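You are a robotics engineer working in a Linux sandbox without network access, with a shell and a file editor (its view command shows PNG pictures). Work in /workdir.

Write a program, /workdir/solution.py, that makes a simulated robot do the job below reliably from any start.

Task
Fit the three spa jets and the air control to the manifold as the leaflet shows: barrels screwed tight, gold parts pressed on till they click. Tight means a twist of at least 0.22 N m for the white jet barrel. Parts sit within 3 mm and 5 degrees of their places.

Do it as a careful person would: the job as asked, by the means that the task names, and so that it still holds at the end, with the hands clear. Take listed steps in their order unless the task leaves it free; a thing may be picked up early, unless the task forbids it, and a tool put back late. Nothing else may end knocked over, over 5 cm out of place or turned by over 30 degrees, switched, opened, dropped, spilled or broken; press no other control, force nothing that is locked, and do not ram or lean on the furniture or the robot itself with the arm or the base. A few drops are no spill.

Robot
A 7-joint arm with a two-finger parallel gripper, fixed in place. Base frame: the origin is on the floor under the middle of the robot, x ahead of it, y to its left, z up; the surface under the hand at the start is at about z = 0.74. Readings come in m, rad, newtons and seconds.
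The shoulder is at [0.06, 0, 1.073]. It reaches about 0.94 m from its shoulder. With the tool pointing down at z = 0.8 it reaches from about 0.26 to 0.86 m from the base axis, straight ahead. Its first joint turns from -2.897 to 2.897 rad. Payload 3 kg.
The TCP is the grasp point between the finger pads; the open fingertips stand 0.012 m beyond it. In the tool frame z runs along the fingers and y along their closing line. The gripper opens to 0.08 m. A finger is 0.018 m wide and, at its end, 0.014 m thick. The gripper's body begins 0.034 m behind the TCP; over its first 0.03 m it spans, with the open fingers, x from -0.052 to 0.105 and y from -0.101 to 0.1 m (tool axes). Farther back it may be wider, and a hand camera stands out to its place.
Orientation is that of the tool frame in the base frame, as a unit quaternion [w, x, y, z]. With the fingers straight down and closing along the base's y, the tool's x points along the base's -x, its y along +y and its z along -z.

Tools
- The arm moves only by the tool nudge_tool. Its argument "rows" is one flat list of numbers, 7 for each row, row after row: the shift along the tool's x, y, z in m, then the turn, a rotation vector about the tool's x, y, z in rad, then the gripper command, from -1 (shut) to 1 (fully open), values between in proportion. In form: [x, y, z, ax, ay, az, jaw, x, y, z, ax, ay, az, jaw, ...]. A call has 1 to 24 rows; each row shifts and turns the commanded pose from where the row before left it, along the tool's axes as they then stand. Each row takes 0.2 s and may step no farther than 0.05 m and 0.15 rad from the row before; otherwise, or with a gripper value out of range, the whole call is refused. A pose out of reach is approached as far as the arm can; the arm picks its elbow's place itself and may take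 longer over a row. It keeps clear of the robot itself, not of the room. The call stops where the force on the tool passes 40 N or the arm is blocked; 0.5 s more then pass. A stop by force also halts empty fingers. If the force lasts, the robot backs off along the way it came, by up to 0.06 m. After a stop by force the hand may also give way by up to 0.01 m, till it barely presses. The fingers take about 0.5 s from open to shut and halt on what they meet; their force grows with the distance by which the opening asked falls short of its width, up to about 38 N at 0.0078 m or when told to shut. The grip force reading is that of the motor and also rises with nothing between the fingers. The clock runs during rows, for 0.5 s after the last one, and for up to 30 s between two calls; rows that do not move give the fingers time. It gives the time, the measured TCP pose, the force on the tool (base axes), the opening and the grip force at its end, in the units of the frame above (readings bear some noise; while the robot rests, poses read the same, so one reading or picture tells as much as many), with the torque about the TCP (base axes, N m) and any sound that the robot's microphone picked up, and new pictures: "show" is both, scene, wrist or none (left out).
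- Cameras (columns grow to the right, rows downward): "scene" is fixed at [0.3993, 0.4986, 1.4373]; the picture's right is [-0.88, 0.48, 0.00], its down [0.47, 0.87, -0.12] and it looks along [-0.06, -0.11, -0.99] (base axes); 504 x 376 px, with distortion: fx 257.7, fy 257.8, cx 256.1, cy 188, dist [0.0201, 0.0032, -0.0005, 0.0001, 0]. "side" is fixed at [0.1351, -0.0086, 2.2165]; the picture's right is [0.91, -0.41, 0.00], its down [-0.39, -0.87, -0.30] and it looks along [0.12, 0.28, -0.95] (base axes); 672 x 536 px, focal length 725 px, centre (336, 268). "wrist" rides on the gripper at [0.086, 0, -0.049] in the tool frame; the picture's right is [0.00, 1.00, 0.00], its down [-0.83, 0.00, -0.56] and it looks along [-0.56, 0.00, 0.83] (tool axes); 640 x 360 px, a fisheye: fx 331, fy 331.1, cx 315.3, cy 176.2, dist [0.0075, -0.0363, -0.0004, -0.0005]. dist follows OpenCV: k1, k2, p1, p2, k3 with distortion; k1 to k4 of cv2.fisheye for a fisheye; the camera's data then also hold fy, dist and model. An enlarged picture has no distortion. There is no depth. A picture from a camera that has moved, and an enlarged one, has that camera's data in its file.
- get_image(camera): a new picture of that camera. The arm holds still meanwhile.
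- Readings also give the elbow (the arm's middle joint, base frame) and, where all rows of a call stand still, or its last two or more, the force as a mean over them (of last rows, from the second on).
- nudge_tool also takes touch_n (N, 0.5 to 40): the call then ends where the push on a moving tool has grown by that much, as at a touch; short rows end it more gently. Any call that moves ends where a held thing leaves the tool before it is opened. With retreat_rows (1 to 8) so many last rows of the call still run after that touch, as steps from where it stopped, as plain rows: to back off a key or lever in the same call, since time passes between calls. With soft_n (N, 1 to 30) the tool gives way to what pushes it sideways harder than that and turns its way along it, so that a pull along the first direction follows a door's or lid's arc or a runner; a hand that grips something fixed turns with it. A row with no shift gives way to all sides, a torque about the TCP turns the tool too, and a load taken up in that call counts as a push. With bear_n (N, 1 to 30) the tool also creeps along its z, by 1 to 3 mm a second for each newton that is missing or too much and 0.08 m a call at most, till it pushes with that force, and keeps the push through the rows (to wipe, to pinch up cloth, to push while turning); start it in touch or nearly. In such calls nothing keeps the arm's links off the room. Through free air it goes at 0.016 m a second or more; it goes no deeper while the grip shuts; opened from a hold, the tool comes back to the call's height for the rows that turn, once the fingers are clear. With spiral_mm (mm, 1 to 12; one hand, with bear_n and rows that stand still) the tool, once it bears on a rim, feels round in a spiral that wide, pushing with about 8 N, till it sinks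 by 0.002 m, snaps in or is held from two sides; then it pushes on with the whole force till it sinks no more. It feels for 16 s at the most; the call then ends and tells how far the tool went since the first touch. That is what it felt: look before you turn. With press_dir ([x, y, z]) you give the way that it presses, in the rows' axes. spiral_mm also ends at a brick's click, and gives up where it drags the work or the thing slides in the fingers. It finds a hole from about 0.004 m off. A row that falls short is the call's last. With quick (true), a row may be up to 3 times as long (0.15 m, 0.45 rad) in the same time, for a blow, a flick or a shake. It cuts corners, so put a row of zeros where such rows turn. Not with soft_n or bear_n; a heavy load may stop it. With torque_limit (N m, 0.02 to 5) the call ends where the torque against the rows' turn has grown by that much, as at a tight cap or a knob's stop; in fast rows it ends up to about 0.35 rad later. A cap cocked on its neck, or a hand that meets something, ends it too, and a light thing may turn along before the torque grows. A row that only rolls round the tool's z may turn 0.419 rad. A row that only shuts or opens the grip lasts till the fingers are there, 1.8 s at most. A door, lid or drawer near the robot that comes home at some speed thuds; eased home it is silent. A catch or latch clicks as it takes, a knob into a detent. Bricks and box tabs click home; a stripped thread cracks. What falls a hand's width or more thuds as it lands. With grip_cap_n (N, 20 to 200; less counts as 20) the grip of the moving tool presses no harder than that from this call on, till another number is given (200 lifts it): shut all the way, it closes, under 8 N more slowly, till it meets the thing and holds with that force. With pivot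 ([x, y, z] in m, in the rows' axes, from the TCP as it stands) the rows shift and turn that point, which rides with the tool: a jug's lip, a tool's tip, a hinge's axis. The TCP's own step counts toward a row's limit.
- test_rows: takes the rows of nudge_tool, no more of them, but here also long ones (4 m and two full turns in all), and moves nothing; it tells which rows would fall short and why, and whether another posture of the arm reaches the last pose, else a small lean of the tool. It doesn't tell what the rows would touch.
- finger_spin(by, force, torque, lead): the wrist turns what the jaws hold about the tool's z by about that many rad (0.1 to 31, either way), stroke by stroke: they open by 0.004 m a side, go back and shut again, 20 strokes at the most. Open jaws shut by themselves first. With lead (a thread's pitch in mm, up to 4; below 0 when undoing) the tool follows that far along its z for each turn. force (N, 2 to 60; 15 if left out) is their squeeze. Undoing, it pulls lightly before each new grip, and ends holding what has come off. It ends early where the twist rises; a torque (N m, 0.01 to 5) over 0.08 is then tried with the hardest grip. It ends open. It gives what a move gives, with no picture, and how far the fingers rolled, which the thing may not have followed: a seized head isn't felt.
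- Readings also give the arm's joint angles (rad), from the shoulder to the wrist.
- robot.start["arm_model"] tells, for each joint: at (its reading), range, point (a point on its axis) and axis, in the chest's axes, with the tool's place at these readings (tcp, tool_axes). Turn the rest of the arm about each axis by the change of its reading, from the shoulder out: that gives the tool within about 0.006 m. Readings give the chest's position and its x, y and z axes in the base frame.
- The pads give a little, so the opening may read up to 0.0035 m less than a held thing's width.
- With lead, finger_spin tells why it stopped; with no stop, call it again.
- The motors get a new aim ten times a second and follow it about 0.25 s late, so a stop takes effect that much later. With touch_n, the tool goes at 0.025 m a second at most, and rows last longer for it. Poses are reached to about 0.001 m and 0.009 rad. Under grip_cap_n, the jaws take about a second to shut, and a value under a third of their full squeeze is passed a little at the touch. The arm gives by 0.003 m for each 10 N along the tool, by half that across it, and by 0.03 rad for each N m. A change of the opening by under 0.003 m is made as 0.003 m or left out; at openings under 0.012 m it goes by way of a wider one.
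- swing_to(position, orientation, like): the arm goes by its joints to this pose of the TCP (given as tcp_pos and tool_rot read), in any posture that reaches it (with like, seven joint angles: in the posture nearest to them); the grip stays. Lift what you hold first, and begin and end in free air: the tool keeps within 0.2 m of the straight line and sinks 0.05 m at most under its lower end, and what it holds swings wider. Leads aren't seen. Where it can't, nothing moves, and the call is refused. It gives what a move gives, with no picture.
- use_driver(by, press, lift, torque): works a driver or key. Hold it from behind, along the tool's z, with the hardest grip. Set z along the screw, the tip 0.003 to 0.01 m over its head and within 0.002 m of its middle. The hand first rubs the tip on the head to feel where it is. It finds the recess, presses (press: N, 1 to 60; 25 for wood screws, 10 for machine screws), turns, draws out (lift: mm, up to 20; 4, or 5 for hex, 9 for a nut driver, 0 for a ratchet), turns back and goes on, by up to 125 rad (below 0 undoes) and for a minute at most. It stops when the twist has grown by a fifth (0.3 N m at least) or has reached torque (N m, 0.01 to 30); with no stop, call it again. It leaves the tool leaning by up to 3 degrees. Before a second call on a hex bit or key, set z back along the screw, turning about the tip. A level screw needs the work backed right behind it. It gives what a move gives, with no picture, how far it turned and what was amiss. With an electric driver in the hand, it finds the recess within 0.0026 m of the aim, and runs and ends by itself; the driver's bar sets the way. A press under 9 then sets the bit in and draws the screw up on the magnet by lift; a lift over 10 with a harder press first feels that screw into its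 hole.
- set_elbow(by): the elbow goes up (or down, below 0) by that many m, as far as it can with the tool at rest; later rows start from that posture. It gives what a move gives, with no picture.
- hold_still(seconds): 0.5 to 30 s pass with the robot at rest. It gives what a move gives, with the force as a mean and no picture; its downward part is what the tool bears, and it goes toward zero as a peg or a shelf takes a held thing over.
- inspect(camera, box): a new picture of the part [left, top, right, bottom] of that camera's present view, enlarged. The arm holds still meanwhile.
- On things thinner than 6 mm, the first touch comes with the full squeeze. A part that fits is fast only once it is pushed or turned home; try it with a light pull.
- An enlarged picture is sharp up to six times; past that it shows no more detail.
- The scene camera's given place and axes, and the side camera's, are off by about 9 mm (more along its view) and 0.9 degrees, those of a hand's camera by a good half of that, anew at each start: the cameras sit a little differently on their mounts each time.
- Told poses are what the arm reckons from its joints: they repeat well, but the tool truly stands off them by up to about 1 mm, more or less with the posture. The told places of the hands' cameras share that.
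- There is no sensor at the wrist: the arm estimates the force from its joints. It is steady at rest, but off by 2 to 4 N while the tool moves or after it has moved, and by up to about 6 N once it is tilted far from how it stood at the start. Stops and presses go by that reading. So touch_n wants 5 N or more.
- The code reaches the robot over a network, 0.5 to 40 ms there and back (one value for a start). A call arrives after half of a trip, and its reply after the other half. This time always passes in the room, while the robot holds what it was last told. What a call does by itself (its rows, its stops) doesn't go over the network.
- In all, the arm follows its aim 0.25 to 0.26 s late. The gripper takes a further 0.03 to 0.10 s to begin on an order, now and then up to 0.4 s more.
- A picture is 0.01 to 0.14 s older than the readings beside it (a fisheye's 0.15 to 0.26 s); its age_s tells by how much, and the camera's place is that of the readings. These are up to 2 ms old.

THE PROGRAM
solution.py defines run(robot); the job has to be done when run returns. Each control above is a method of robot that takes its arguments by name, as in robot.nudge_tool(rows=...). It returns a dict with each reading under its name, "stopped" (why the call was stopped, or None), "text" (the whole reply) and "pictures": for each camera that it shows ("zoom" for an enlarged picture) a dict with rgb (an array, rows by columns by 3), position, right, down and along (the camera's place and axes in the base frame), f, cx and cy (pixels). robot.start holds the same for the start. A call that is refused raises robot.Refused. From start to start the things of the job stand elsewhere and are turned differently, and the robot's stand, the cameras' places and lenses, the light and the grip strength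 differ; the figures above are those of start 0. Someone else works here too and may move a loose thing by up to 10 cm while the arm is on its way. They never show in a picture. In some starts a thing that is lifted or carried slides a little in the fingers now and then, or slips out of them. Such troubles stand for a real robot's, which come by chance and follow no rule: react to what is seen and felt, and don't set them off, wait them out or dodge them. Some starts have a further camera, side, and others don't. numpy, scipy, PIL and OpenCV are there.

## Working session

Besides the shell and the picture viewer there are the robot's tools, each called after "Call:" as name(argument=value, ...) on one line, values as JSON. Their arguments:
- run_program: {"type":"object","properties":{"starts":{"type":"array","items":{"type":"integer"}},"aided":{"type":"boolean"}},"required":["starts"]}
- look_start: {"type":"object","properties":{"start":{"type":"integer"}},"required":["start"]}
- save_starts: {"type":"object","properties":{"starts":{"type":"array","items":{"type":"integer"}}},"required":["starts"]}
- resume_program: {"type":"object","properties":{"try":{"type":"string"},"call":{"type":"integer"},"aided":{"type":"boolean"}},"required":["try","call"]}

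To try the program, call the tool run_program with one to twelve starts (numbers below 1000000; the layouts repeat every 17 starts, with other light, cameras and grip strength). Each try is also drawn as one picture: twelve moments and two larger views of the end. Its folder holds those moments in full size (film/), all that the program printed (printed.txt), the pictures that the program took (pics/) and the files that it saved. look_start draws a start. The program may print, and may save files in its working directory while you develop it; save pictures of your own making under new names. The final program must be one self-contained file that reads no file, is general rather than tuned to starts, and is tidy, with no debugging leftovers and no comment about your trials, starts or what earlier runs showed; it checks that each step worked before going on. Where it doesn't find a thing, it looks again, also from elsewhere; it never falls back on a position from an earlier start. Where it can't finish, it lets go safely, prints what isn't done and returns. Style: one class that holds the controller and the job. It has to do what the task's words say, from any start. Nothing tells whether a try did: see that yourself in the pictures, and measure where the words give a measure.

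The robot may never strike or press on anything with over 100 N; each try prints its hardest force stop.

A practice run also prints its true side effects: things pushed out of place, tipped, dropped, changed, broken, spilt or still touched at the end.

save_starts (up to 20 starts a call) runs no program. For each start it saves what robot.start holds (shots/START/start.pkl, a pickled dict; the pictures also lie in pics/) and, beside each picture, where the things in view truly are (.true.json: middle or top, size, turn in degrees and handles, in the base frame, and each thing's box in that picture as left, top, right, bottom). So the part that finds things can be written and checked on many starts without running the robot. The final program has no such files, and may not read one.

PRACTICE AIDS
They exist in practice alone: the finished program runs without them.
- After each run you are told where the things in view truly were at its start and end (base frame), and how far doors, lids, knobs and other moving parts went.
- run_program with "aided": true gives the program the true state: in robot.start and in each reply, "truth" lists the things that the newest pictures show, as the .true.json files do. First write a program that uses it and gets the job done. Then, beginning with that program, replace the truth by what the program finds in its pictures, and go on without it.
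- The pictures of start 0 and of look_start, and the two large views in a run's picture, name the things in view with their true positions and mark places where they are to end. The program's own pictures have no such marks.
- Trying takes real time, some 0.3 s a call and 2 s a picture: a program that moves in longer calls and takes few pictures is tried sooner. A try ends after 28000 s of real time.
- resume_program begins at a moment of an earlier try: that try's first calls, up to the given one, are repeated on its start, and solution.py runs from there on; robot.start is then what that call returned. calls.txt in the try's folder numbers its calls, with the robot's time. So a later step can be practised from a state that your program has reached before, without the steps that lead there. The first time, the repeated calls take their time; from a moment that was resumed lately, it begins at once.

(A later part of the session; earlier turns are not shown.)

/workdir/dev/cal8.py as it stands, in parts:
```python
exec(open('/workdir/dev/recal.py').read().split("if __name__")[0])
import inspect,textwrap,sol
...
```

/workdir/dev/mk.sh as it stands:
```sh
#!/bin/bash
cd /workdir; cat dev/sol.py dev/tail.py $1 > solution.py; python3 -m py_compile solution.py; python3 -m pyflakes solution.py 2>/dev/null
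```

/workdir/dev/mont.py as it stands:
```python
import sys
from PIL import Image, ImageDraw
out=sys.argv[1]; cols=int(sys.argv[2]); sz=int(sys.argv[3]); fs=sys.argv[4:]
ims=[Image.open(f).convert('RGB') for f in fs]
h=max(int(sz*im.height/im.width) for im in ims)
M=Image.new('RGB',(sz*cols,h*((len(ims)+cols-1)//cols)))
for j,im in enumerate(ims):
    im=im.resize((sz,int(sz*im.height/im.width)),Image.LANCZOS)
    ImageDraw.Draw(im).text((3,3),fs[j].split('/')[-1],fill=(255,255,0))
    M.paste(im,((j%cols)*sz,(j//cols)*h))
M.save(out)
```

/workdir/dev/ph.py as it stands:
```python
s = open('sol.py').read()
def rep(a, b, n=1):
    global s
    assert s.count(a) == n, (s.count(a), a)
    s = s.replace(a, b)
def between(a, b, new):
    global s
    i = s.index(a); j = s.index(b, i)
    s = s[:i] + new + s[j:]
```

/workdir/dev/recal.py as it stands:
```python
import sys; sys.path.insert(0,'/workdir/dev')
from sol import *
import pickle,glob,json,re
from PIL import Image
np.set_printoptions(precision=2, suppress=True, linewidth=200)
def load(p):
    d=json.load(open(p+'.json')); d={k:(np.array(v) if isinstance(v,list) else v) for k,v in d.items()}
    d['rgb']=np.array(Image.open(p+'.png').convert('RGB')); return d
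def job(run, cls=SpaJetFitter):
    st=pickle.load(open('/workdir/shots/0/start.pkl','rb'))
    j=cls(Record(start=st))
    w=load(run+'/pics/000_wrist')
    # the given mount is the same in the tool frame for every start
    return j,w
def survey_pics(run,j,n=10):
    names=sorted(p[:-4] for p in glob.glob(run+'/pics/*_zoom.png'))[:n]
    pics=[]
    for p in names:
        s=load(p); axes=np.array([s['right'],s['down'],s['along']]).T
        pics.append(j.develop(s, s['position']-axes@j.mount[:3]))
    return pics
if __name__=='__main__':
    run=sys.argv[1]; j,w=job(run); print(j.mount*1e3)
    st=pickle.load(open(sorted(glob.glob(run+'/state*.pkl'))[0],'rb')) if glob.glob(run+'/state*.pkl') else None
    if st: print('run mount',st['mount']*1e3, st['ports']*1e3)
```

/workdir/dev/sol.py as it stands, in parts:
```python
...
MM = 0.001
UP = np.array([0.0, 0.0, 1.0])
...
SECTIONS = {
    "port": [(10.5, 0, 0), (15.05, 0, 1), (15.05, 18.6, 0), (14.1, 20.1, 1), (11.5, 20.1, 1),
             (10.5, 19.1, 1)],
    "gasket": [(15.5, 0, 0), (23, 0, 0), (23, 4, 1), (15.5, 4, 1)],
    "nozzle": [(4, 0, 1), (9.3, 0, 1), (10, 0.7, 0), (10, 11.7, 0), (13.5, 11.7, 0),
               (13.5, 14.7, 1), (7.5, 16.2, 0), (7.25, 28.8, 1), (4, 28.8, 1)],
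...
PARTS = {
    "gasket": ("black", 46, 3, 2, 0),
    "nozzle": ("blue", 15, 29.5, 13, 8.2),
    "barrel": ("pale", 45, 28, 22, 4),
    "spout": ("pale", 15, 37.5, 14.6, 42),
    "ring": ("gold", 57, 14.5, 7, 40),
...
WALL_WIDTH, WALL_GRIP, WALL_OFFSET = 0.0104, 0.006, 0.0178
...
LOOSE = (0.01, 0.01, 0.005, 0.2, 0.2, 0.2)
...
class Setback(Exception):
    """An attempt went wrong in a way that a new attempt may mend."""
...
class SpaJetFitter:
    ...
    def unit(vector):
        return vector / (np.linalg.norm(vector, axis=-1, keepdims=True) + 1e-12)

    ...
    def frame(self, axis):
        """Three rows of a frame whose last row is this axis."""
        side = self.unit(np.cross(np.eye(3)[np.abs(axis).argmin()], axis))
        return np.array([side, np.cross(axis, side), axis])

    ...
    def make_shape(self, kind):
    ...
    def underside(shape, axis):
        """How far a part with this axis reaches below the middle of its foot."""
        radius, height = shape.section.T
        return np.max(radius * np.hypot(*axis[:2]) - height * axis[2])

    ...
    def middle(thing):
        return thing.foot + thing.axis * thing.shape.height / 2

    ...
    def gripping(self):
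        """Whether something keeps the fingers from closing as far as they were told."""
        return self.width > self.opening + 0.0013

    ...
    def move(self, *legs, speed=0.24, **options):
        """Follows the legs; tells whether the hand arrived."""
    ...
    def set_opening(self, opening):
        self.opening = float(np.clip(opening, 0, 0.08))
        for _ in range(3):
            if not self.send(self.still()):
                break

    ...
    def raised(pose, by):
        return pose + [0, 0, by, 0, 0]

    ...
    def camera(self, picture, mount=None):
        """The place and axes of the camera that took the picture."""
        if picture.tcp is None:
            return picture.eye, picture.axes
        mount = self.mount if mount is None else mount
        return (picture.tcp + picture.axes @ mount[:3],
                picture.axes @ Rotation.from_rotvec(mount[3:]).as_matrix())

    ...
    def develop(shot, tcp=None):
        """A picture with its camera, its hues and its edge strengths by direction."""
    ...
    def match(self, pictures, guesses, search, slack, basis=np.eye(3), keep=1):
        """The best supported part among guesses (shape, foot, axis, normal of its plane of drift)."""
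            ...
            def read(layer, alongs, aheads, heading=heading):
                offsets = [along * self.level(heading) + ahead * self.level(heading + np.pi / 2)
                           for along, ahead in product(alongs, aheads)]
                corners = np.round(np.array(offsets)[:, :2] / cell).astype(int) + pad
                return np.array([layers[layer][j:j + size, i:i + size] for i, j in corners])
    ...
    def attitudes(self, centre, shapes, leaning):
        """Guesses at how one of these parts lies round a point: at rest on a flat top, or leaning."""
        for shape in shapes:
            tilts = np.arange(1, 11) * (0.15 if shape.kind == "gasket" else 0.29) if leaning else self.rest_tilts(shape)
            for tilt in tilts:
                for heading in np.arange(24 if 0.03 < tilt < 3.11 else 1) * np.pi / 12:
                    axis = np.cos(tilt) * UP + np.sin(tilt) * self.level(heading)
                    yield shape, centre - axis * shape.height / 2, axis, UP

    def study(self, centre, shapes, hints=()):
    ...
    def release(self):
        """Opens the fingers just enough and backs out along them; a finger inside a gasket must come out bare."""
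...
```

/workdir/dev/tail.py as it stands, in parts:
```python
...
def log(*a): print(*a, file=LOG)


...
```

View /workdir/runs/062_start1/film.png

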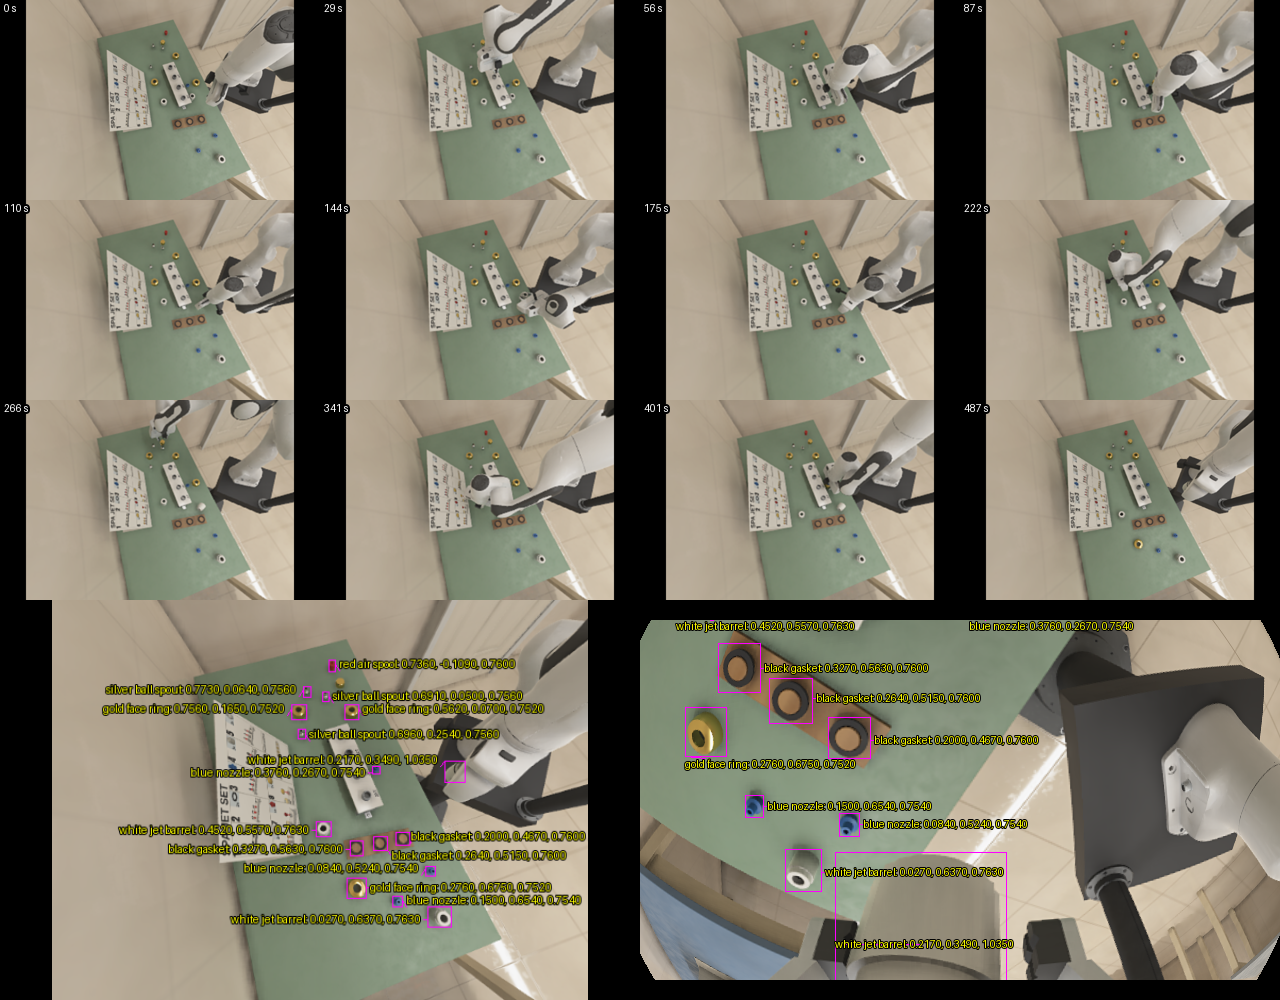

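```bash
cd /workdir && sed -n 372,403p dev/sol.py; sed -n 447,453p dev/sol.py; tail -16 runs/062_start1/calls.txt; sed -n '/^#151/,/^#171/p' runs/062_start1/log.txt | cut -c1-200;  sed -n '/^#254/,$p' runs/062_start3/log.txt | cut -c1-200; sed -n '/^#112/,/^#129/p' runs/062_start13/log.txt | cut -c1-200; sed -n '/^#178/,/^#198/p' runs/062_start7/log.txt | cut -c1-200
```

```text
    def take_reading(self, reply):
        w, x, y, z = reply["tool_rot"]
        self.rot = Rotation.from_quat([x, y, z, w]).as_matrix()
        position = np.array(reply["tcp_pos"])
        yaw = self.wrap(np.arctan2(-self.rot[0, 1], self.rot[1, 1]),
                        self.azimuth(position) - reply["joint angles"][6])
        self.pose = np.r_[position, yaw, np.arctan2(self.rot[2, 0], -self.rot[2, 2])]
        self.width, self.squeeze = reply["grip_width"], reply["gripper_force"]
        self.wound_up = abs(reply["joint angles"][2]) > 1.9 or "out of reach" in reply["text"]
        self.heard += " ".join(line for line in reply["text"].splitlines() if line.startswith("heard"))
        return reply

    def rows(self, legs, speed):
        """The rows that lead from the commanded pose along each leg, a pose or a chain of poses."""
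        (position, rot), jaw = self.aim, self.jaw()
        last = np.r_[position, self.pose[3:]]
        skew = Rotation.from_matrix(rot.T @ self.orient(*last[3:])).as_rotvec()
        count = int(np.linalg.norm(skew) / 0.13 + 0.88)
        rows = [[0, 0, 0, *skew / count, jaw] for _ in range(count)]
        rot = self.orient(*last[3:]) if count else rot
        for leg in legs:
            chain = np.vstack([last, leg])
            steps = np.diff(chain, axis=0)
            ticks = np.r_[0, np.cumsum(np.maximum(np.linalg.norm(steps[:, :3], axis=1) / (0.2 * speed),
                                                  np.linalg.norm(steps[:, 3:], axis=1) / 0.13) + 1e-9)]
            for tick in np.linspace(0, ticks[-1], int(ticks[-1]) + 2)[1:]:
                last = np.array([np.interp(tick, ticks, column) for column in chain.T])
                turned = self.orient(*last[3:])
                rows.append([*(last[:3] - position) @ rot, *Rotation.from_matrix(rot.T @ turned).as_rotvec(), jaw])
                position, rot = last[:3], turned
        return rows

    def set_opening(self, opening):
        self.opening = float(np.clip(opening, 0, 0.08))
        for _ in range(3):
            if not self.send(self.still()):
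                break

    @staticmethod
238 464.8 s nudge_tool
239 465.9 s nudge_tool
240 467.3 s nudge_tool
241 469.2 s nudge_tool
242 470.7 s hold_still
243 472.1 s nudge_tool
244 474.3 s nudge_tool
245 474.3 s inspect
246 475.8 s nudge_tool
247 479.0 s nudge_tool
248 479.0 s inspect
249 480.7 s nudge_tool
250 482.0 s nudge_tool
251 483.0 s nudge_tool
252 484.5 s nudge_tool
253 486.9 s nudge_tool
#151 t=286 loose barrel s=0.92 d [-0.   0.2  0.7] ax [   0.2 -140.1] true-off [-0.5 -0.  -0.8] tilt 0
#153 t=294 up barrel s=0.90 d [-0.5 -0.4  0. ] ax [ 0. -0.] true-off [ 0.   0.4 -0.8] tilt 0
#153 t=294 take barrel [477.4 470.8 741.3] s=0.92 square yaw 3.57 pitch 0.00 room 19
#156 t=300 held [-0.2  0.  27.9] w=44.5
#158 t=304 DROP barrel 10/31 along 77 ahead -81 foot over table 82
#161 t=311 hand barrel s=0.56 d [0.4 0.  2.7] ax [ 2.  -0.3] true-off [ 1.  -0.2 -0.5] tilt 0
#161 t=311 hand barrel s=0.56 d [0.4 0.  2.7] ax [ 2.  -0.3] true-off [ 1.  -0.2 -0.5] tilt 0
#163 t=316 hand barrel s=0.47 d [0.1 0.1 3. ] ax [1.5 0.1] true-off [ 0.7  0.6 -1.2] tilt 0
#163 t=316 hand barrel s=0.47 d [0.1 0.1 3. ] ax [1.5 0.1] true-off [ 0.7  0.6 -1.2] tilt 0
   #164 nudge_tool {'touch_n': 8} ['stopped in row 11: TOUCH'] F [0.7, -0.2, 1.3] z 771.7
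#166 t=323 set down [486.2 494.4 766.7] tilt 0 pitch 0.01
#166 t=323 SETBACK the barrel had shifted in the fingers
#168 t=329 things - [('barrel?', [486, 494, 767])] + [('barrel', [487, 495, 763])]
#171 t=332 loose barrel s=0.92 d [ 0.1 -0.4  1. ] ax [  0.2 128.9] true-off [-0.7  0.6 -1.1] tilt 0
#254 t=476 loose barrel s=0.91 d [-0.3  0.   0.8] ax [  0.2 140.3] true-off [-0.1 -0.7 -0.7] tilt 0
#256 t=483 up barrel s=0.90 d [-0.6  0.3  0. ] ax [ 0. -0.] true-off [ 0.5 -0.9 -0.7] tilt 0
#256 t=483 take barrel [213.9 558.7 741.2] s=0.91 square yaw 2.53 pitch 0.00 room 14
#259 t=488 held [-0.   0.  28.2] w=44.0
#261 t=492 DROP barrel 3/11 along 176 ahead 74 foot over table 81
#264 t=495 hand barrel s=0.91 d [-0.1 -0.  -0.4] ax [ 0.1 -0.1] true-off [-0.2 -0.7 -1.3] tilt 0
#267 t=500 hand barrel s=0.88 d [-0.1  0.   0.1] ax [-0.1 -0.1] true-off [ 0.5 -0.1 -1.1] tilt 0
#271 t=506 set down [180.5 552.  764.3] tilt 0 pitch 0.00
#271 t=506 OK barrel 3
#272 t=508 END
#112 t=205 loose barrel s=0.90 d [ 0.1 -0.3  1.3] ax [  0.1 132.9] true-off [-0.2  0.5 -1.2] tilt 0
#114 t=214 up barrel s=0.93 d [-0.4  0.3  0. ] ax [0. 0.] true-off [ 0.2  0.3 -1.1] tilt 0
#114 t=214 take barrel [252.  379.6 741.4] s=0.90 square yaw 2.53 pitch 0.00 room 20
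#117 t=220 held [-0.   0.  27.5] w=43.6
#119 t=223 DROP barrel 2/13 along 149 ahead 106 foot over table 42
#122 t=228 hand barrel s=0.38 d [0.2 0.3 1.9] ax [5.2 0.3] true-off [-0.9  1.2 -4. ] tilt 1
#122 t=228 hand barrel s=0.66 d [-2.7  0.7  5.4] ax [ 1.2 -1.1] true-off [ 1.4 -0.7 -0.5] tilt 1
#125 t=235 hand barrel s=0.91 d [ 2.3 -0.5 -0.8] ax [-0.7  0.4] true-off [-0.3  1.1 -1.2] tilt 1
#129 t=241 set down [252.  379.5 764.5] tilt 1 pitch 0.02
#178 t=334 loose ring s=0.95 d [-0.2  0.1  0.5] ax [ 0.2 65.1] true-off [ 0.7 -0.1 -1.4] tilt 0
#180 t=341 up ring s=0.96 d [0.4 0.4 0. ] ax [-0.  0.] true-off [ 0.3 -0.5 -1.4] tilt 0
#180 t=341 take ring [ 205.7 -554.5  740.7] s=0.95 square yaw 0.78 pitch 0.00 room 52
#183 t=346 held [ 0.1  0.  13.9] w=55.6
#185 t=351 DROP ring 12/20 along -63 ahead -12 foot over table 101
#188 t=354 hand ring s=0.40 d [ 0.2  0.3 -1.5] ax [-13.7  -0.1] true-off [-22.  -22.2  -5.9] tilt 91
#188 t=354 hand ring s=0.41 d [ 6.  -4.6 -1.4] ax [-32.   -0.6] true-off [-21.4 -14.6  -5.8] tilt 91
#190 t=360 hand ring s=0.38 d [-0.2  5.6 -0.1] ax [-6.9 -0.4] true-off [-18.4 -26.2  -4.7] tilt 91
#190 t=360 hand ring s=0.45 d [ 1.7 13.4  2.5] ax [-33.8   0.3] true-off [-11.6 -30.4  -2.2] tilt 91
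   #191 nudge_tool {'touch_n': 8} ['stopped in row 4: TOUCH'] F [-0.3, 0.5, 0.7] z 774.1
#193 t=366 set down [ 296.8 -554.7  772.9] tilt 0 pitch -0.01
#193 t=366 SETBACK the ring had shifted in the fingers
#195 t=368 things - [('ring?', [297, -555, 773])] + [('ring?', [277, -573, 753])]
#198 t=371 loose cap s=0.59 d [ 3.4  5.1 23. ] ax [ 90.2 -46.2] 
```

```bash
cd /workdir && grep -n "release()\|by_wall\|set_down(" dev/sol.py; sed -n 1570,1598p dev/sol.py; sed -n 454,514p dev/sol.py; python3 dev/mont.py /tmp/m.png 4 400 runs/062_start7/d198_loose_cap.jpg runs/062_start7/d198_loose1_cap.jpg runs/062_start7/d249_loose_cap.jpg runs/062_start7/d249_loose1_cap.jpg runs/062_start1/d161_hand_barrel.jpg runs/062_start1/d163_hand_barrel.jpg runs/062_start13/d122_hand_barrel.jpg runs/062_start7/d190_hand_ring.jpg
```

```text
1358:            self.set_down()
1371:                    self.set_down(shunned=self.middle(thing))
1392:        shape, by_wall, anyhow = thing.shape, grasp.hold == "wall", grasp.hold == "anyhow"
1397:        if by_wall and thing.axis[2] > 0.995 and short < 0.002:
1405:        makeshift = anyhow or by_wall and thing.axis[2] < 0.995
1409:            self.set_opening(SQUASH_GRIP if soft else WALL_GRIP if by_wall and thing.axis[2] > 0.95 else 0)
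1420:                           foot=(thing.foot - self.pose[:3]) @ self.rot * centred + [0, WALL_OFFSET * by_wall, 0],
1421:                           width=max(grasp.width, self.width), by_wall=by_wall, soft=soft,
1429:            self.release()
1464:            self.release()
1491:        if held.by_wall:
1550:    def set_down(self, shunned=None):
1564:        self.release()
1612:        self.set_down()
1700:                self.set_down()
1708:            self.release()
1725:                    self.set_down()
1739:                    self.set_down()
    def stack(self, port):
        """The port and what is fitted to it, as (shape, the foot's height over the plate)."""
        shapes = [self.shapes[kind] for kind, place in self.fitted if place == port]
        return [(self.shapes["port"], 0.0)] + [(shape, shape.seat) for shape in shapes]

    def stack_top(self, port):
        return max(seat + shape.height for shape, seat in self.stack(port))

    def holding_pose(self, port, height, yaw):
        """The pose that holds the part upright over the port, its foot so high over the plate."""
        pitch = self.upright_pitch(self.held.axis)
        pose = np.r_[self.ports[port] + height * UP - self.orient(yaw, pitch) @ self.held.foot, yaw, pitch]
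        under_fingers = [seat + shape.height for shape, seat in self.stack(port) if 2 * shape.radius > self.width - 0.002]
        return self.over(self.ports[port, 2] + max(under_fingers, default=0), pose)

    def fitting_yaw(self, port):
        """The yaw at which the part, as it is held, can be put on the port, if there is one."""
        held = self.held
        lowest = self.stack_top(port) + 0.005 if held.shape.kind == "gasket" else held.shape.seat + 0.0015
        for disregarded, turn in product(([], self.things), (0, -np.pi, -np.pi / 2, -np.pi / 4, -3 * np.pi / 4)):
            blocks = self.obstacles(without=disregarded)
            blocks = blocks[self.gaps(self.ports[[port]], blocks)[0] > 0]
            pose = self.holding_pose(port, held.shape.seat, self.heading + turn)
            foot = pose[:3] + self.orient(*pose[3:]) @ held.foot - self.ports[port]
            if (not held.awry and not held.soft and abs(pose[4]) < FITTING_LEAN and foot[2] < lowest
                    and self.reachable(pose) and self.clearance(pose, held.width + 0.009, blocks) > 0.004):
                return pose[3]
        return None

    def raised(pose, by):
        return pose + [0, 0, by, 0, 0]

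    def over(self, floor, pose):
        """The pose, raised if the fingertips would come within a millimetre of this height."""
        tips = pose[2] - 0.012 * np.cos(pose[4]) - 0.009 * abs(np.sin(pose[4]))
        return self.raised(pose, max(floor + MM - tips, 0))

    def route(self, goal, lift=0.0):
        """The lowest short way to the goal, raised by the lift, as legs: straight up, across, straight down."""
        blocks = self.obstacles()
        start, best = self.pose, None
        for detour in (0.0, 0.08, 0.16):
            length = np.linalg.norm((goal - start)[:2])
            count = int(max(length / 0.02, np.linalg.norm((goal - start)[3:]) / 0.12)) + 2
            share = np.linspace(0, 1, count)[:, None]
            way = start + share * (goal - start)
            way[:, :3] += detour * np.minimum(4 * np.minimum(share, 1 - share), 1) * self.level(
                self.heading + np.pi / 2)
            way[:, 2] = min(start[2], goal[2])
            for _ in range(2):
                way[1:-1] = np.array([self.within_reach(pose) for pose in way])[1:-1]
                need = np.array([max(self.safe_height(pose, blocks, 0.02), pose[2]) for pose in way])
                need[[0, -1]] = np.maximum(need[[0, -1]], [start[2], goal[2]])
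                steps = np.diff(way, axis=0)
                run = np.r_[0, np.cumsum(np.maximum(np.hypot(*steps.T[:2]), 0.15 * np.hypot(*steps.T[3:])))]
                way[:, 2] = (need - 1.2 * np.abs(run - run[:, None])).max(1)
                if all(map(self.handy, way[1:-1])):
                    break
            excess = way[:, 2].max() - max(start[2], goal[2])
            cost = run[-1] + 4 * excess
            if best is None or cost < best[0]:
                best = cost, way
            if excess < 0.05:
                break
        way = self.raised(best[1], lift)
        return way[0], way, goal

    def unwind(self):
        """Lifts the hand over everything and swings the arm back into its plain posture, elbow up."""
        height = self.table + LEAFLET_HEIGHT + 0.07
        self.move(self.raised(self.pose, max(height - self.pose[2], 0)))
        azimuth = self.azimuth(self.pose)
        roll = np.clip(azimuth - self.pose[3], -2.5, 1.0)
        position = np.r_[(SHOULDER + 0.48 * self.level(azimuth))[:2], height]
        orientation = np.roll(Rotation.from_matrix(self.orient(azimuth - roll, 0)).as_quat(), 1)
        self.take_reading(self.robot.swing_to(position=position.tolist(), orientation=orientation.tolist(),
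                                              like=[float(azimuth), -0.2, 0, 2.25, 0, 1.1, float(roll)]))
        self.aim = self.pose[:3], self.rot
        self.check_grip()

    def travel(self, goal):
        """Goes to a pose; if it is stopped on its way, it tries a higher one."""
        for lift in (0, 0.03, 0.06):
            if self.wound_up:
                self.unwind()
            if self.move(*self.route(goal, lift), speed=0.24 if self.held is None else 0.11):
                return
        self.bumps.append(goal)
        self.move(self.raised(self.pose, 0.05), touch_n=15)
        raise Setback("the hand didn't get to its place")
```

View /tmp/m.png

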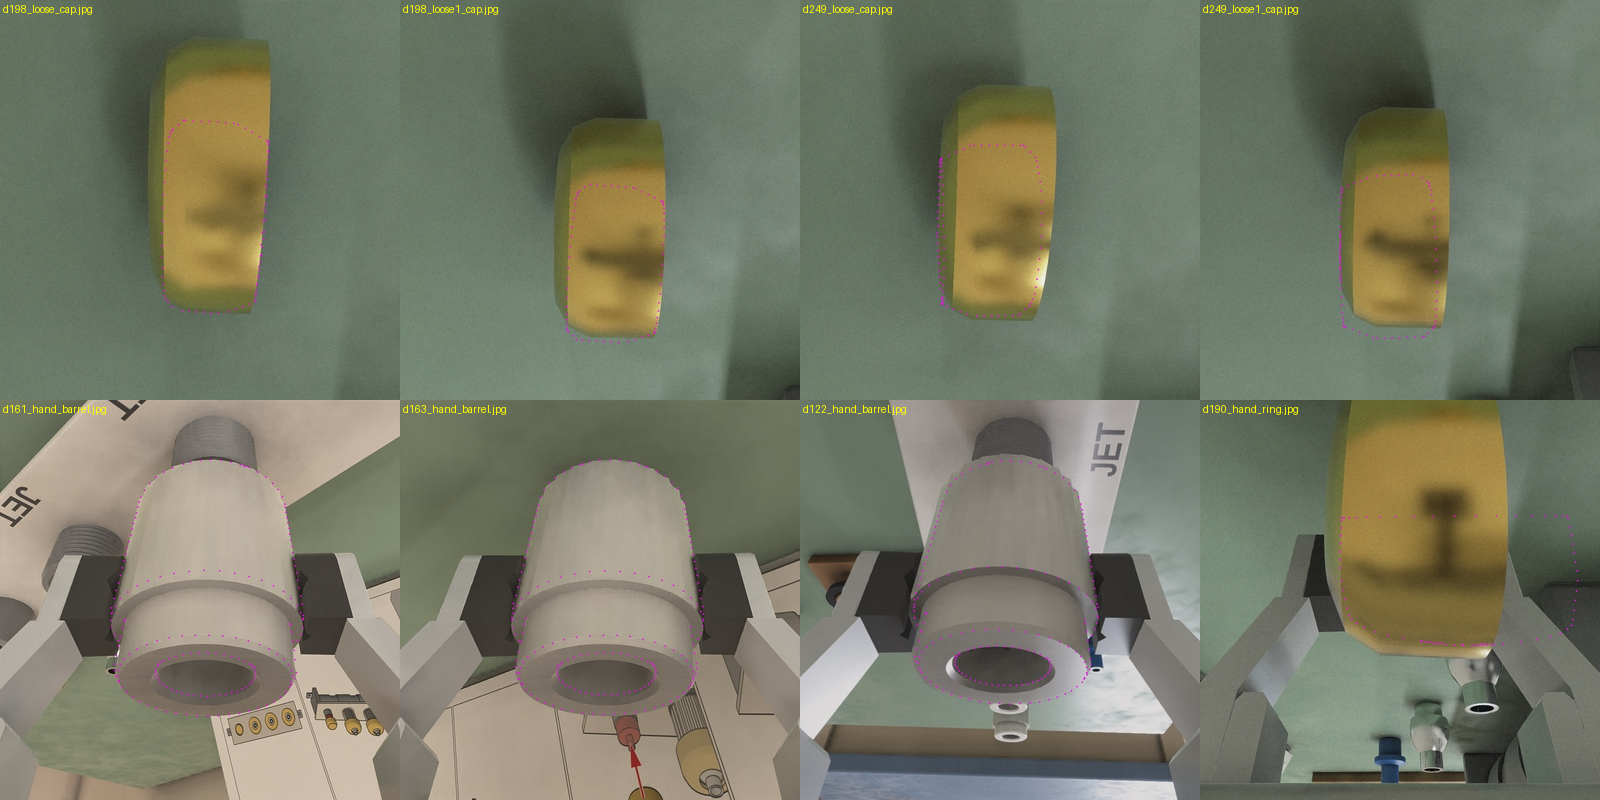

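```bash
cd /workdir && ls runs/062_start7/pics | grep png | sed -n '/2[01][0-9]_/p;/2[67][0-9]_/p' | tr '\n' ' '; ls runs/062_start7/*.pkl | tr '\n' ' '; ls runs/062_start1/*.pkl | tr '\n' ' '; cat > dev/st4.py <<'EOF'
exec(open('/workdir/dev/recal.py').read().split("if __name__")[0])
import os,time
def state(run,n):
    j,w=job(run); m0=j.mount.copy()
    vars(j).update(pickle.load(open(f'{run}/state{n:03d}.pkl','rb'))); j.shapes={k:j.make_shape(k) for k in SECTIONS}
    ins=[int(l.split()[0]) for l in open(run+'/calls.txt') if 'inspect' in l]
    names=sorted(p[:-4] for p in glob.glob(run+'/pics/*_zoom.png'))
    def pic(call):
        s=load(names[ins.index(call)]); axes=np.array([s['right'],s['down'],s['along']]).T
        return j.develop(s, s['position']-axes@m0[:3])
    return j,pic,ins
def rested(j,centre,shapes):
    for shape,foot,axis,n in j.attitudes(centre,shapes,False):
        yield shape,foot+UP*(j.underside(shape,axis)+(axis[2]-1)*shape.height/2),axis,n
if __name__=='__main__':
    j,pic,ins=state('runs/062_start7',193)
    for calls,c in (((196,198),[277,-573,753]),((247,249),[282.7,-582.3,752.9])):
        P=[pic(n) for n in calls]; c=np.array(c)*MM; shapes=[j.shapes['cap'],j.shapes['ring']]
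        for name,g in (('as is',j.attitudes(c,shapes,False)),('rested',rested(j,c,shapes)),('ring only',j.attitudes(c,shapes[1:],False)),('ring rested',rested(j,c,shapes[1:]))):
            f=j.match(P,g,0.025,LOOSE,keep=6); print(calls,name,f.shape.kind,j.middle(f)*1e3,f.axis,round(f.support,2))
EOF
python3 dev/st4.py
```

```text
201_zoom.png 208_zoom.png 209_zoom.png 211_zoom.png 213_zoom.png 260_zoom.png 262_zoom.png 265_zoom.png 267_zoom.png 269_zoom.png 271_zoom.png 274_zoom.png 276_zoom.png 278_zoom.png runs/062_start7/state022.pkl runs/062_start7/state032.pkl runs/062_start7/state068.pkl runs/062_start7/state078.pkl runs/062_start7/state098.pkl runs/062_start7/state108.pkl runs/062_start7/state126.pkl runs/062_start7/state139.pkl runs/062_start7/state173.pkl runs/062_start7/state193.pkl runs/062_start7/state265.pkl runs/062_start7/state279.pkl runs/062_start1/state022.pkl runs/062_start1/state026.pkl runs/062_start1/state040.pkl runs/062_start1/state090.pkl runs/062_start1/state100.pkl runs/062_start1/state118.pkl runs/062_start1/state128.pkl runs/062_start1/state146.pkl runs/062_start1/state166.pkl runs/062_start1/state182.pkl runs/062_start1/state195.pkl runs/062_start1/state214.pkl (196, 198) as is ring [ 278.82 -573.46  767.67] [ 0.68 -0.73  0.03] 0.56
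(196, 198) rested ring [ 277.57 -574.06  770.1 ] [ 0.68 -0.74  0.01] 0.86
(196, 198) ring only ring [ 278.82 -573.46  767.67] [ 0.68 -0.73  0.03] 0.56
(196, 198) ring rested ring [ 277.57 -574.06  770.1 ] [ 0.68 -0.74  0.01] 0.86
(247, 249) as is ring [ 275.99 -574.96  773.39] [ 0.68 -0.73  0.01] 0.6
(247, 249) rested ring [ 276.69 -572.86  769.61] [ 0.7  -0.71 -0.02] 0.53
(247, 249) ring only ring [ 275.99 -574.96  773.39] [ 0.68 -0.73  0.01] 0.6
(247, 249) ring rested ring [ 276.69 -572.86  769.61] [ 0.7  -0.71 -0.02] 0.53
```

```bash
cd /workdir && cat > dev/st5.py <<'EOF'
exec(open('/workdir/dev/st4.py').read().split("if __name__=='__main__':\n    j,pic")[0])
from multiprocessing import Pool
cases=[]
for run in sorted(glob.glob('runs/062_start*'))+sorted(glob.glob('runs/060_start*')):
    last=None
    for l in open(run+'/log.txt'):
        m=re.match(r'#(\d+) t=\d+ loose (\w+) s=([\d.]+) .* ax \[\s*([-\d.]+)\s+[-\d.]+\s*\]',l)
        if m and float(m[3])>0.4 and float(m[4])>30 and m[2]!='gasket' and m[1]!=last: cases.append((run,int(m[1]),m[2],float(m[3]))); last=m[1]
def one(case):
    run,n,kind,s0=case
    st=max(k for k in (int(p[-7:-4]) for p in glob.glob(run+'/state*.pkl')) if k<n)
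    j,pic,ins=state(run,st)
    i=ins.index(n); P=[pic(ins[i-1]),pic(n)]
    # the centre that was looked at: where the two pictures' middle rays meet
    A,b=[],[]
    for p in P:
        eye,axes=j.camera(p); ray=j.unit(axes@np.r_[(np.array([320,320])-p.centre)/p.f,1]); F=j.frame(ray)[:2]; A+=list(F); b+=list(F@eye)
    c=np.linalg.lstsq(A,b,rcond=None)[0]
    shapes=[s for k,s in sorted(j.shapes.items()) if k in PARTS and s.colour==j.shapes[kind].colour]
    c[2]=j.table+j.shapes[kind].height/2 if c[2]<j.table+0.04 else c[2]
    out=[]
    for g in (j.attitudes(c,shapes,False),rested(j,c,shapes)):
        f=j.match(P,g,0.025,LOOSE,keep=6); f2=j.match(P,[(f.shape,f.foot,f.axis,UP)],0.004,LOOSE)
        out.append(f'{f.shape.kind} {f.support:.2f}->{f2.support:.2f}')
    return run[5:],n,kind,s0,*out
if __name__=='__main__':
    print(len(cases))
    with Pool(2) as P:
        for r in P.imap(one,cases): print(*r,flush=True)
EOF
time OMP_NUM_THREADS=1 OPENBLAS_NUM_THREADS=1 timeout 560 python3 dev/st5.py
```

```text
23
062_start1 47 barrel 0.91 barrel 0.90->0.89 barrel 0.90->0.90
062_start1 62 barrel 0.85 barrel 0.82->0.86 barrel 0.87->0.87
062_start1 219 barrel 0.87 barrel 0.87->0.87 barrel 0.87->0.87
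062_start11 190 barrel 0.84 spout 0.48->0.44 spout 0.47->0.37
062_start11 203 barrel 0.86 barrel 0.84->0.84 barrel 0.84->0.85
062_start3 130 barrel 0.91 barrel 0.91->0.91 barrel 0.89->0.91
062_start3 145 barrel 0.86 barrel 0.53->0.74 barrel 0.54->0.75
062_start3 192 ring 0.72 ring 0.74->0.72 ring 0.73->0.73
062_start3 206 ring 0.73 ring 0.74->0.72 ring 0.72->0.73
062_start3 222 ring 0.92 ring 0.77->0.92 ring 0.92->0.92
062_start5 48 barrel 0.81 barrel 0.81->0.82 barrel 0.82->0.82
062_start7 39 barrel 0.87 barrel 0.81->0.90 barrel 0.83->0.90
062_start7 146 barrel 0.89 barrel 0.90->0.90 barrel 0.90->0.90
062_start7 198 cap 0.59 ring 0.50->0.56 ring 0.82->0.87
062_start7 249 cap 0.42 cap 0.44->0.69 ring 0.88->0.89
060_start48 169 nozzle 0.67 nozzle 0.48->0.48 nozzle 0.66->0.66
060_start48 176 nozzle 0.8 nozzle 0.81->0.83 nozzle 0.81->0.84
060_start48 190 nozzle 0.9 nozzle 0.90->0.91 nozzle 0.90->0.91
060_start48 207 nozzle 0.41 nozzle 0.00->0.00 nozzle 0.35->0.38
060_start49 190 nozzle 0.66 nozzle 0.65->0.72 nozzle 0.66->0.72
060_start52 314 spout 0.61 spout 0.54->0.50 spout 0.60->0.86
060_start55 186 nozzle 0.65 nozzle 0.65->0.66 nozzle 0.65->0.66
060_start55 199 nozzle 0.91 nozzle 0.91->0.91 nozzle 0.91->0.91
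real	2m38.192s
user	4m4.580s
sys	0m1.514s
```

```bash
cd /workdir/dev && python3 - <<'EOF'
exec(open('ph.py').read())
rep('''                    yield shape, centre - axis * shape.height / 2, axis, UP
''','''                    resting = self.underside(shape, axis) + (axis[2] - 1) * shape.height / 2
                    yield shape, centre + (0 if leaning else resting) * UP - axis * shape.height / 2, axis, UP
''')
rep('''        if held.by_wall:
            self.set_opening(WALL_GRIP)
            if self.gripping():
                self.held = held
                raise Setback("the gasket clung to a finger")
''','''        if held.by_wall:
            self.check_bare(held, WALL_GRIP)

    def check_bare(self, part, opening):
        """Narrows the fingers to make sure that a released part hasn't come along on one of them."""
        self.set_opening(opening)
        if self.gripping():
            self.held = part
            raise Setback(f"the {part.shape.kind} clung to a finger")
''')
rep('''        self.release()
        self.things.append(thing)
        self.focus = self.middle(thing)
''','''        self.release()
        if held.shape.kind != "gasket":
            self.move(self.raised(self.pose, 0.05), speed=0.11)
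            self.check_bare(held, held.width - 0.005)
        self.things.append(thing)
        self.focus = self.middle(thing)
''')
open('sol.py','w').write(s)
EOF
cd ..; diff dev/sol_v8.py dev/sol.py; cp dev/sol.py dev/sol_v9.py; sed -i -e "s/^TESTS = .*/TESTS = [('barrel', 1), ('nozzle', 1), ('ring', 2), ('barrel', 2), ('spout', 3), ('spool', 0), ('barrel', 3)]/" dev/drop3.py; dev/mk.sh dev/drop3.py
```

```text
1192c1192,1193
<                     yield shape, centre - axis * shape.height / 2, axis, UP
---
>                     resting = self.underside(shape, axis) + (axis[2] - 1) * shape.height / 2
>                     yield shape, centre + (0 if leaning else resting) * UP - axis * shape.height / 2, axis, UP
1492,1495c1493,1500
<             self.set_opening(WALL_GRIP)
<             if self.gripping():
<                 self.held = held
<                 raise Setback("the gasket clung to a finger")
---
>             self.check_bare(held, WALL_GRIP)
> 
>     def check_bare(self, part, opening):
>         """Narrows the fingers to make sure that a released part hasn't come along on one of them."""
>         self.set_opening(opening)
>         if self.gripping():
>             self.held = part
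>             raise Setback(f"the {part.shape.kind} clung to a finger")
1564a1570,1572
>         if held.shape.kind != "gasket":
>             self.move(self.raised(self.pose, 0.05), speed=0.11)
>             self.check_bare(held, held.width - 0.005)
```

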